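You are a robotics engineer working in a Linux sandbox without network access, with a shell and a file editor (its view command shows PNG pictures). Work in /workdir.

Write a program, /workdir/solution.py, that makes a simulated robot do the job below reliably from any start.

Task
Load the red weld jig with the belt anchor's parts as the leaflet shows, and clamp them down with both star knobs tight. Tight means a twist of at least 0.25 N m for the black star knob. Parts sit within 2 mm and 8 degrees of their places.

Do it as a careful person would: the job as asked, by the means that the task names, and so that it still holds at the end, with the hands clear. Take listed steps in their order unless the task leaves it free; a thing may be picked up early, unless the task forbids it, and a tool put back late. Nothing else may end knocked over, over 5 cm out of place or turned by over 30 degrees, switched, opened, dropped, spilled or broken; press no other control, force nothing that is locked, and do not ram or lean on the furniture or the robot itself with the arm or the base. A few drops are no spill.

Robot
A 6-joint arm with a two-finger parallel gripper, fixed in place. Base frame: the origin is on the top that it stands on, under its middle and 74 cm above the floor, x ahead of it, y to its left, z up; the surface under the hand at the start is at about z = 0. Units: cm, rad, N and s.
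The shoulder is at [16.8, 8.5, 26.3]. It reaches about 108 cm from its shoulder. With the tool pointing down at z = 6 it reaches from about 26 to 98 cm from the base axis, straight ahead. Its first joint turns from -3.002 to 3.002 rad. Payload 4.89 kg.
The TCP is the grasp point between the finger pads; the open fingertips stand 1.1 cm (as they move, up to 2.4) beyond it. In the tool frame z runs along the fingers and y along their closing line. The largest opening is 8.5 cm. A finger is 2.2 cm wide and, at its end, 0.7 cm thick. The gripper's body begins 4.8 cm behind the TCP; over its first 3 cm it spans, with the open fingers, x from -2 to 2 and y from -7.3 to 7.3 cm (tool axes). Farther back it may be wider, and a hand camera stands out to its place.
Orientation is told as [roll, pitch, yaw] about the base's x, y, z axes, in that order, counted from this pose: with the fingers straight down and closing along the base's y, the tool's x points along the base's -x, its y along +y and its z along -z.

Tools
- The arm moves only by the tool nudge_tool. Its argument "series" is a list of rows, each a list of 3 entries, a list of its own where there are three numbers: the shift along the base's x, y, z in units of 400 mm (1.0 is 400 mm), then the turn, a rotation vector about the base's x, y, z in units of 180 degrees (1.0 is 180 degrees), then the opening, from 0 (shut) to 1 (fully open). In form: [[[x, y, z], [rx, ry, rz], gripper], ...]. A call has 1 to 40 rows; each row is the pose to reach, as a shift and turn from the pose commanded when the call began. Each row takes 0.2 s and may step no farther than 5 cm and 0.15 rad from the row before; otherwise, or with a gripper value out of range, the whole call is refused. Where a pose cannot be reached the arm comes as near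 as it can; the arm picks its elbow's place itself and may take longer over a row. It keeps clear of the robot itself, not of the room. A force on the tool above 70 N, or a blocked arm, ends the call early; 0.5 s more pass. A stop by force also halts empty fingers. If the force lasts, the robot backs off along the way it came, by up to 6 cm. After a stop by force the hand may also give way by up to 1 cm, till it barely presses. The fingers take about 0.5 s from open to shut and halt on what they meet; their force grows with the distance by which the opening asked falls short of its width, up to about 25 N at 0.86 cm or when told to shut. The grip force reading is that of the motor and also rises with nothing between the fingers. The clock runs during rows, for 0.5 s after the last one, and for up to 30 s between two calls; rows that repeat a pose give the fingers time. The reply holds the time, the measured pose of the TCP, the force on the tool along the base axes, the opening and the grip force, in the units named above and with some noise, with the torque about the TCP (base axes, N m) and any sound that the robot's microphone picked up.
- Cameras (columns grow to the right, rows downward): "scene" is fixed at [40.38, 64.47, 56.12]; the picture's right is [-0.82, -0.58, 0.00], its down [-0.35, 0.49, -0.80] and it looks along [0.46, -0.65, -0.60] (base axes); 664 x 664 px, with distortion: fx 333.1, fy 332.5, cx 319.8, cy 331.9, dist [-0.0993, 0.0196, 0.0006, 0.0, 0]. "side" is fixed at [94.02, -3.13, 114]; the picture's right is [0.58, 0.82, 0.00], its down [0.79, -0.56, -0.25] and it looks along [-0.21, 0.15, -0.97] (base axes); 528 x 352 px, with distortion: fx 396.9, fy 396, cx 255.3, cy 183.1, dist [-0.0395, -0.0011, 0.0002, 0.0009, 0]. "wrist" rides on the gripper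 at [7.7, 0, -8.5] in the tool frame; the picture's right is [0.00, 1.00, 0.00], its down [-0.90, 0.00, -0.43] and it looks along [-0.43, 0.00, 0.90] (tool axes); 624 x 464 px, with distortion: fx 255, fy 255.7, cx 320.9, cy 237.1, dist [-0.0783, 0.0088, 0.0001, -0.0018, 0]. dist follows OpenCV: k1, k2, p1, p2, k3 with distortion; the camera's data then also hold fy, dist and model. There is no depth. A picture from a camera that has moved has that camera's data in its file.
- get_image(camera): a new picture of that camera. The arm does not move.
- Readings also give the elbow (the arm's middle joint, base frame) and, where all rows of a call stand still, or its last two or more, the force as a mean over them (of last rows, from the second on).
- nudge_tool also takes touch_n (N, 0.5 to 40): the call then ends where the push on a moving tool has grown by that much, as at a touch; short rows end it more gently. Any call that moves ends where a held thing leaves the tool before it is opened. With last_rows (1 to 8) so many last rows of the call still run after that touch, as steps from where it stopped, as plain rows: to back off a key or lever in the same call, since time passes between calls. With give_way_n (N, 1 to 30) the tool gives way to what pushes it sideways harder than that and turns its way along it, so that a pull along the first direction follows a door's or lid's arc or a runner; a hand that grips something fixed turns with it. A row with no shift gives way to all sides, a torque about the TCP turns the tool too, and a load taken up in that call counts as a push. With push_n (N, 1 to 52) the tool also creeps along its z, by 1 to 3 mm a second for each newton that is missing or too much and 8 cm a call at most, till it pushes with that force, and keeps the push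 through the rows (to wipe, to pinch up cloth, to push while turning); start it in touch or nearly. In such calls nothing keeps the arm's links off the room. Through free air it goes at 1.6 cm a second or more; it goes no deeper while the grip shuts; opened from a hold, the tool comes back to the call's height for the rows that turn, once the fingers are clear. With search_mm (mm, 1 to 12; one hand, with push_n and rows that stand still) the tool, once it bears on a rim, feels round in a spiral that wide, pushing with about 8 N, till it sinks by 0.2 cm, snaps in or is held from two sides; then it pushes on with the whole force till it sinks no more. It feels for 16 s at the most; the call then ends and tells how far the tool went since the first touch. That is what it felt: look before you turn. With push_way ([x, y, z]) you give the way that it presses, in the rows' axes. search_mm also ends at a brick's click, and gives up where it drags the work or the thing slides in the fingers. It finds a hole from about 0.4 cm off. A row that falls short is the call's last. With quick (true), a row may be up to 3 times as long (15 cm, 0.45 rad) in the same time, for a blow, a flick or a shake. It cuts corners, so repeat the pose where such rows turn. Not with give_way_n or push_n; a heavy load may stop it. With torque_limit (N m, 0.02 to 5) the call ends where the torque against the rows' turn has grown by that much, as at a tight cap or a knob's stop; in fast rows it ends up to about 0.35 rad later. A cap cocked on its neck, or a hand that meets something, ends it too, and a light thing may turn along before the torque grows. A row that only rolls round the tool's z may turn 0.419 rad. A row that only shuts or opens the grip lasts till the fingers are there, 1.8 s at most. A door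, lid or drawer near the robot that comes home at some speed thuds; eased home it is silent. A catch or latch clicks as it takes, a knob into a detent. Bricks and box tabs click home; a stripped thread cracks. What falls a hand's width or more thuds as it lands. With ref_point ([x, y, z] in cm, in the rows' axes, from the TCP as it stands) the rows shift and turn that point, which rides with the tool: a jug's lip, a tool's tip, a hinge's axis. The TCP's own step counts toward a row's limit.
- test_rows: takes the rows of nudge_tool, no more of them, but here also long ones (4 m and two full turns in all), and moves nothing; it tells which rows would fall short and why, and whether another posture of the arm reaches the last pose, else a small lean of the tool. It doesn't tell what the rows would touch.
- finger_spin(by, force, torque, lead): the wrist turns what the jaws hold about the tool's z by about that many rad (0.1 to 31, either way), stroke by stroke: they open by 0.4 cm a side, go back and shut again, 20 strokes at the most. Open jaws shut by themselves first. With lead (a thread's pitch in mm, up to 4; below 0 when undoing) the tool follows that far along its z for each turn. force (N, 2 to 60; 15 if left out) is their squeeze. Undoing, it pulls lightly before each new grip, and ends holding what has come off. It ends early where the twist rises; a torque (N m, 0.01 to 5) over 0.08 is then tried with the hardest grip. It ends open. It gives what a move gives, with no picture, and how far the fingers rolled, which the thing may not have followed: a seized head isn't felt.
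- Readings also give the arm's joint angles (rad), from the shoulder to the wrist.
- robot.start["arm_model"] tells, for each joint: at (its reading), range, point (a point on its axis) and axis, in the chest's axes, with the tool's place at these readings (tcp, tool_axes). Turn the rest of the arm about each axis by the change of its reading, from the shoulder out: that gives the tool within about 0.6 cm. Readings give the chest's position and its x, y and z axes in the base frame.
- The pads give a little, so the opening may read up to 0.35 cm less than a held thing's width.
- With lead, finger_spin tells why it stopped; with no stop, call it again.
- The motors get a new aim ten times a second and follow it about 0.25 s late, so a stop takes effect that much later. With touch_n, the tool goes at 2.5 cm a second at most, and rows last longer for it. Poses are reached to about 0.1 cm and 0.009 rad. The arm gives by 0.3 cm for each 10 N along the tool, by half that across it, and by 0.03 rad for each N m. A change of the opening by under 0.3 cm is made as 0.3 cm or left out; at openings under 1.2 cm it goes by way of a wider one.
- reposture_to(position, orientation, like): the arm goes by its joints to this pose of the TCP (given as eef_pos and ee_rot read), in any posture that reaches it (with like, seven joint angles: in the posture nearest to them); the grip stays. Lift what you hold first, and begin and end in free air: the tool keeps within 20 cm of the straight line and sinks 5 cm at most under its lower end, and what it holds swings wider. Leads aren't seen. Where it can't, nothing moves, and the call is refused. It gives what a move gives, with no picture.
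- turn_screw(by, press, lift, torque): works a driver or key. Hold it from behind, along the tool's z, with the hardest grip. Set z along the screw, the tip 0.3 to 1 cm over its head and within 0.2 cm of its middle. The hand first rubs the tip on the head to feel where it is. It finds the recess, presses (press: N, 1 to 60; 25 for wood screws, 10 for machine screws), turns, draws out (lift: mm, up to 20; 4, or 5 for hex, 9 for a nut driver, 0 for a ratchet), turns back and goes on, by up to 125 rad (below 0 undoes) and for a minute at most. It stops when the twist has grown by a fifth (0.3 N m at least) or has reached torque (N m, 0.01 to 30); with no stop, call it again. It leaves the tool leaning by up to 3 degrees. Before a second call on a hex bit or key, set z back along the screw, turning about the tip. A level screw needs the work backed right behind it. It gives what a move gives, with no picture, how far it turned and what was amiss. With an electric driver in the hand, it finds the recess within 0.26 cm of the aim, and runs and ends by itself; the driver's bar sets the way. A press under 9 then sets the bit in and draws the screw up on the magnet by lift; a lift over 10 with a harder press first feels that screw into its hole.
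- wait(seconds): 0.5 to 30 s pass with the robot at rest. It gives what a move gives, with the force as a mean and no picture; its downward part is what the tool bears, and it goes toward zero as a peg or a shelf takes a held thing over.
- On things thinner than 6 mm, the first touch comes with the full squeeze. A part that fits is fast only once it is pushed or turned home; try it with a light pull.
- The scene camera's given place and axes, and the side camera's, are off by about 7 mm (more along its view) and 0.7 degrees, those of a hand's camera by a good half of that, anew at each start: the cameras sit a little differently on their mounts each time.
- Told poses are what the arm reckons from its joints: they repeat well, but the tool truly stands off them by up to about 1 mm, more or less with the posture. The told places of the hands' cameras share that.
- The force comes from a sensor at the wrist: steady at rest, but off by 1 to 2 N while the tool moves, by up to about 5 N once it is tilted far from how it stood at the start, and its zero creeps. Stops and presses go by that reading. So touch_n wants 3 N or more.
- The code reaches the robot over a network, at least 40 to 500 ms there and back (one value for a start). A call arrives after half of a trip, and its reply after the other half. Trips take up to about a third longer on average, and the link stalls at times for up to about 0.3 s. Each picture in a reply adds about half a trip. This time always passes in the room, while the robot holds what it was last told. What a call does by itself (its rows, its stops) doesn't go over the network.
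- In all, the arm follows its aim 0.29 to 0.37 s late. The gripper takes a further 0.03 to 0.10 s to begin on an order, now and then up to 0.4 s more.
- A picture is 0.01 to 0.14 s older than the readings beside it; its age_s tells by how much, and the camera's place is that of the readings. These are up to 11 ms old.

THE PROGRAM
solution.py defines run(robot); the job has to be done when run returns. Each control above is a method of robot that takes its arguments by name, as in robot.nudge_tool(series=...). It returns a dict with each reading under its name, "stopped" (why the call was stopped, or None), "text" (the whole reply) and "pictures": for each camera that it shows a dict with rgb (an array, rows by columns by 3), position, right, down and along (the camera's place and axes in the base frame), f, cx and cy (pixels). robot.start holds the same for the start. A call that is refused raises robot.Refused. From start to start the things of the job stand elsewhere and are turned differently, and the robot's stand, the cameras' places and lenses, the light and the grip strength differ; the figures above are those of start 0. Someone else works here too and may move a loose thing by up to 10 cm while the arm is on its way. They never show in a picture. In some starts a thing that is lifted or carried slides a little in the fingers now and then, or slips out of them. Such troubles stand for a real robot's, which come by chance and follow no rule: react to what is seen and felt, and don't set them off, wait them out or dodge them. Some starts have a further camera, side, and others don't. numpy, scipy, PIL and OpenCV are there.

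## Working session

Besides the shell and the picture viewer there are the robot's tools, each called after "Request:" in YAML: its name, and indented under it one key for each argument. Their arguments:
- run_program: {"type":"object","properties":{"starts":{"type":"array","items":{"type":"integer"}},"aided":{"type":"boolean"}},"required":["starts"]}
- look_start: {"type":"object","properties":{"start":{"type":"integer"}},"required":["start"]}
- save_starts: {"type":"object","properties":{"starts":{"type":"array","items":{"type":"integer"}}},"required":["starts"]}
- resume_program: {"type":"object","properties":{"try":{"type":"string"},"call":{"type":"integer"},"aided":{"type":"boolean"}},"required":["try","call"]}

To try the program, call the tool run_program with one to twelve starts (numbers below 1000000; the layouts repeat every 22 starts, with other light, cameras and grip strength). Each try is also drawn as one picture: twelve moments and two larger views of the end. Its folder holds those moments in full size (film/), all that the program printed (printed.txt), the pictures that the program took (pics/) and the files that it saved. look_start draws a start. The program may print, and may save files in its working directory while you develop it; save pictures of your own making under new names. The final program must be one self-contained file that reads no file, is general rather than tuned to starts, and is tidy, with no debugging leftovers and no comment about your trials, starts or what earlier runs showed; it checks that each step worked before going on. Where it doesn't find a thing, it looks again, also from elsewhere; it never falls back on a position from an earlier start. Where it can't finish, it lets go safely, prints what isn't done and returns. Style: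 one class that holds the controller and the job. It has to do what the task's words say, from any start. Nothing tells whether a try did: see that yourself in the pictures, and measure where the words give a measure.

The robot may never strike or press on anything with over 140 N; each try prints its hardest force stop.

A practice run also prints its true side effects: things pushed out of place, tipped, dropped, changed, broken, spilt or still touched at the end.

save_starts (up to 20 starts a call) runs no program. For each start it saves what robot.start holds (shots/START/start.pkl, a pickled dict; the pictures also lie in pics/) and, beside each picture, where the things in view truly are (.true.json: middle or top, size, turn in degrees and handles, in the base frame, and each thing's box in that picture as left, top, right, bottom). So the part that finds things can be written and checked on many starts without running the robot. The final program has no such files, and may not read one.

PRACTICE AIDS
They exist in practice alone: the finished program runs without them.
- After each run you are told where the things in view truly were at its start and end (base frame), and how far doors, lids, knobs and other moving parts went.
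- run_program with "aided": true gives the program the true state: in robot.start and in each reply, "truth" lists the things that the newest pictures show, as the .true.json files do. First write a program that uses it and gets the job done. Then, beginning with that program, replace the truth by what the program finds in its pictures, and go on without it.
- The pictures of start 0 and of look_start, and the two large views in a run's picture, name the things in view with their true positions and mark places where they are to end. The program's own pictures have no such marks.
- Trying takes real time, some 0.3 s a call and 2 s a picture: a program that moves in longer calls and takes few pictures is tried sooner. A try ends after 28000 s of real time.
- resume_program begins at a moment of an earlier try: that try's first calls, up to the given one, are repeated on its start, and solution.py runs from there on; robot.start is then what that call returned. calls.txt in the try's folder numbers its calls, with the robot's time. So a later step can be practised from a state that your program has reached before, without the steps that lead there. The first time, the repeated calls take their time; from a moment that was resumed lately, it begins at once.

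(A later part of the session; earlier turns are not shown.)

```bash
cd /workdir; sed -n 1,120p solution.py; echo ...; tail -n 130 solution.py
```

```text
"""Loads the red weld jig with the belt anchor's parts and clamps them down with the star knobs."""
from contextlib import suppress
from functools import lru_cache
from itertools import compress, islice, product
from types import SimpleNamespace as Record

import cv2
import numpy as np
from numpy.linalg import inv, norm
from scipy.spatial.distance import cdist
from scipy.spatial.transform import Rotation

UP = np.array([0.0, 0.0, 1.0])


# ----------------------------------------------------------------------------------------------
# Poses and solids (cm, rad; a pose is a 4 x 4 matrix)
# ----------------------------------------------------------------------------------------------

def pose(x=0.0, y=0.0, z=0.0, yaw=0.0):
    c, s = np.cos(yaw), np.sin(yaw)
    return np.array([[c, -s, 0, x], [s, c, 0, y], [0, 0, 1, z], [0, 0, 0, 1.0]])


def twist(vector):
    """The pose with shift vector[:3] and rotation vector vector[3:]."""
    frame = np.eye(4)
    frame[:3, :3] = cv2.Rodrigues(np.array(vector[3:], float))[0]
    frame[:3, 3] = vector[:3]
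    return frame


def tilt(about_x=0.0, about_y=0.0):
    return twist([0, 0, 0, about_x, 0, 0]) @ twist([0, 0, 0, 0, about_y, 0])


def rotation_vector(frame):
    return Rotation.from_matrix(frame[:3, :3]).as_rotvec()


def apply(frame, points):
    return np.asarray(points, float) @ frame[:3, :3].T + frame[:3, 3]


def shifted(frame, shift):
    return pose(*shift) @ frame


def moved(frame, vector, pivot):
    """The pose turned about a pivot by vector[3:] and shifted by vector[:3]."""
    return shifted(twist(vector) @ shifted(frame, -pivot), pivot)


def yaw_of(frame):
    return np.arctan2(frame[1, 0], frame[0, 0])


def separation(one, other):
    """How far two poses are apart, a tenth of a radian counting as a centimetre."""
    return norm((one - other)[:3, 3]) + 7.1 * norm((one - other)[:3, :3])


def unit(vectors):
    return vectors / np.maximum(np.linalg.norm(vectors, axis=-1, keepdims=True), 1e-9)


def loft(first, second):
    """The convex solid between two like polygons: its corners, faces and edges."""
    n = len(first)
    corners = np.array([*first, *second], float)
    faces = [[i, (i + 1) % n, (i + 1) % n + n, i + n] for i in range(n)]
    faces += [list(range(n)), list(range(n, 2 * n))]
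    planes = []
    for face in faces:
        ring = corners[face]
        normal = unit(np.cross(ring, np.roll(ring, -1, 0)).sum(0))
        normal *= np.sign(normal @ (ring.mean(0) - corners.mean(0)))
        planes.append([*normal, -normal @ ring.mean(0)])
    edges = []
    for i in range(n):
        j = (i + 1) % n
        edges += [(i, j, i, n), (i + n, j + n, i, n + 1), (j, j + n, i, j)]
    return Record(corners=corners, faces=faces, planes=np.array(planes), edges=edges)


def prism(outline, z0, z1):
    return loft([(x, y, z0) for x, y in outline], [(x, y, z1) for x, y in outline])


def bar(profile, x0, x1):
    return loft([(x0, y, z) for y, z in profile], [(x1, y, z) for y, z in profile])


def box(x0, x1, y0, y1, z0, z1):
    return prism([(x0, y0), (x1, y0), (x1, y1), (x0, y1)], z0, z1)


def rod(x, y, radius, z0, z1, top_radius=None, sides=16):
    angles = np.arange(sides) * 2 * np.pi / sides
    return loft(*[[(x + r * np.cos(a), y + r * np.sin(a), z) for a in angles]
                  for r, z in ((radius, z0), (top_radius or radius, z1))])


def stack_planes(solids):
    """The solids' planes as one array; short lists are filled up by repeating."""
    most = max(len(solid.planes) for solid in solids)
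    return np.array([np.resize(solid.planes, (most, 4)) for solid in solids])


def distance(planes, points):
    """Signed distance (a lower bound) of each point from the nearest of the solids."""
    flat = planes.reshape(-1, 4)
    side = points @ flat[:, :3].T + flat[:, 3]
    return side.reshape(len(points), *planes.shape[:2]).max(2).min(1)


def hidden(planes, points, eye):
    """Which of the points one of the solids hides from the eye."""
    flat = planes.reshape(-1, 4).astype(np.float32)
    size = (len(points), *planes.shape[:2])
...
        last_steps = [step for step in path if step[2, 3] < path[-1][2, 3] + 1.9]
        for wiggle in wiggles:
            steps = [shifted(step, self.jig[:3, :2] @ wiggle) for step in last_steps]
            self.move(straight(self.tool, steps[0], 1.0))
            if self.follow(steps, touch_n=5):
                return False
            knob = self.tool @ self.held.hold
            self.follow([knob @ pose(0, 0, -0.05 - PITCH * turn / (2 * np.pi), -turn) @ inv(self.held.hold)
                         for turn in np.arange(1, 12) * 0.14])
            if not self.follow(straight(self.tool, shifted(self.tool, UP * 0.6), 0.1), touch_n=5):
                return True
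        return False

    def tighten(self, gap):
        """Centres the fingers on the knob that has caught its thread, and spins it tight."""
        knob, self.held = self.tool @ self.held.hold, None
        self.set_gap(gap)
        centred = pose(*knob[:2, 3], self.tool[2, 3], yaw_of(self.tool @ POINT_DOWN)) @ POINT_DOWN
        self.follow(straight(self.tool, centred))
        for _ in range(5):
            self.reading = self.robot.finger_spin(by=25, lead=10 * PITCH, torque=TIGHT)
            if "rose to the torque" in self.reading["text"]:
                return
        self.let_go(gap)
        raise Trouble("the knob does not come tight")

    def insert(self, target):
        """Lowers the held part onto its pins and lets go; gives the part as it should now sit, or None."""
        grip = self.held
        for wiggles in (WIGGLES[:9], WIGGLES, WIGGLES):
            entry = way_in(grip, self.jig @ target, self.room, self.things())
            if entry is None:
                return None
            local = inv(self.jig) @ entry.place
            self.travel(shifted(entry.place, UP * (HOVER - local[2, 3])) @ inv(grip.hold))
            view = self.look()
            before = self.tool @ grip.hold
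            grip.hold, support = fit_hold(view, self.mount, grip)
            if support < 0.3:
                return None
            if not same_place(grip.kind, before, self.tool @ grip.hold, 0.4):
                continue
            jig = self.sight_jig(view)
            path = [jig @ step @ inv(grip.hold) for step in descent(grip.kind, local)]
            self.move(straight(self.tool, path[0]))
            if (self.catch_thread if grip.kind == "knob" else self.lower)(path, wiggles):
                if grip.kind == "knob":
                    self.tighten(entry.gap)
                self.let_go(entry.gap)
                return Record(kind=grip.kind, place=self.jig @ local)
            self.move(straight(self.tool, shifted(self.tool, UP * (path[0] - self.tool)[2, 3]), 1.0))
        return None

    def is_seated(self, part, view):
        """Whether the view shows the part in its place in the jig."""
        jig = self.sight_jig(view)
        error, support = fit_seat(view, part.kind, jig @ inv(self.jig) @ part.place, self.covers())
        return support > 0.45 and norm(error[:3]) < 0.2 and (abs(error[3]) < 0.12 or part.kind in ("knob", "tube"))

    def check_seat(self, part):
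        """Counts a part as loaded if it shows in its seat, from here or from a side; tells whether it does."""
        sides = (self.look_at(part.place[:3, 3], 22, yaw_of(self.jig) + yaw + np.array([0, 0.4, -0.4]))
                 for yaw in np.arange(4) * np.pi / 2)
        if self.is_seated(part, self.look()) or any(view and self.is_seated(part, view) for view in sides):
            self.loaded.append(part)
            return True
        return False

    def has_fallen_home(self, kind, target):
        """Whether a part that slipped has dropped into its seat; a knob would not be screwed on."""
        for part in self.loose:
            if (part.kind == kind != "knob" and same_place(kind, part.place, self.jig @ target, 0.5)
                    and self.check_seat(Record(kind=kind, place=self.jig @ target))):
                self.loose = [other for other in self.loose if other is not part]
                return True
        return False

    def load(self, kind, target):
        """Brings a part of this kind to its place, by way of the bench if it needs another grip."""
        if not self.held:
            self.find_lost()
            if self.has_fallen_home(kind, target):
                return
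            self.pick(*self.plan_pick(kind, self.jig @ target))
        wanted = self.held.kind == kind
        part = wanted and self.held.direct and self.insert(target)
        if not part:
            self.park(self.jig @ target if wanted else None)
            raise Setback(f"the {kind} needs another grip" if wanted else f"a part was in the way of the {kind}")
        if not self.check_seat(part):
            self.forget([part])
            raise (Trouble if kind == "knob" else Setback)(f"the {kind} is not in its seat")

    # The job

    def persist(self, step, *arguments):
        """Runs a step, and begins it anew after each setback."""
        for tries_left in reversed(range(TRIES)):
            try:
                return step(*arguments)
            except Setback as setback:
                if not tries_left:
                    raise
                print(f"Trying again, as {setback}.")

    def withdraw(self):
        """Sets down what is still held, puts the leaflet back and takes the hand clear."""
        self.room.shunned.clear()
        if self.held:
            self.park()
        self.return_leaflet()
        if self.jig is not None and not self.look_at(self.jig[:3, 3], 38):
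            raise Setback("there is no free way up")

    def work(self):
        try:
            self.persist(self.survey)
            for kind, target in PLAN:
                self.room.shunned.clear()
                self.persist(self.load, kind, target)
        except (Trouble, self.robot.Refused) as trouble:
            print(f"Stopped, as {trouble}. Not loaded:", ", ".join(kind for kind, _ in PLAN[len(self.loaded):]))
        try:
            self.persist(self.withdraw)
        except (Trouble, self.robot.Refused) as trouble:
            print(f"Not cleared up, as {trouble}.")


def run(robot):
    JigLoader(robot).work()
```

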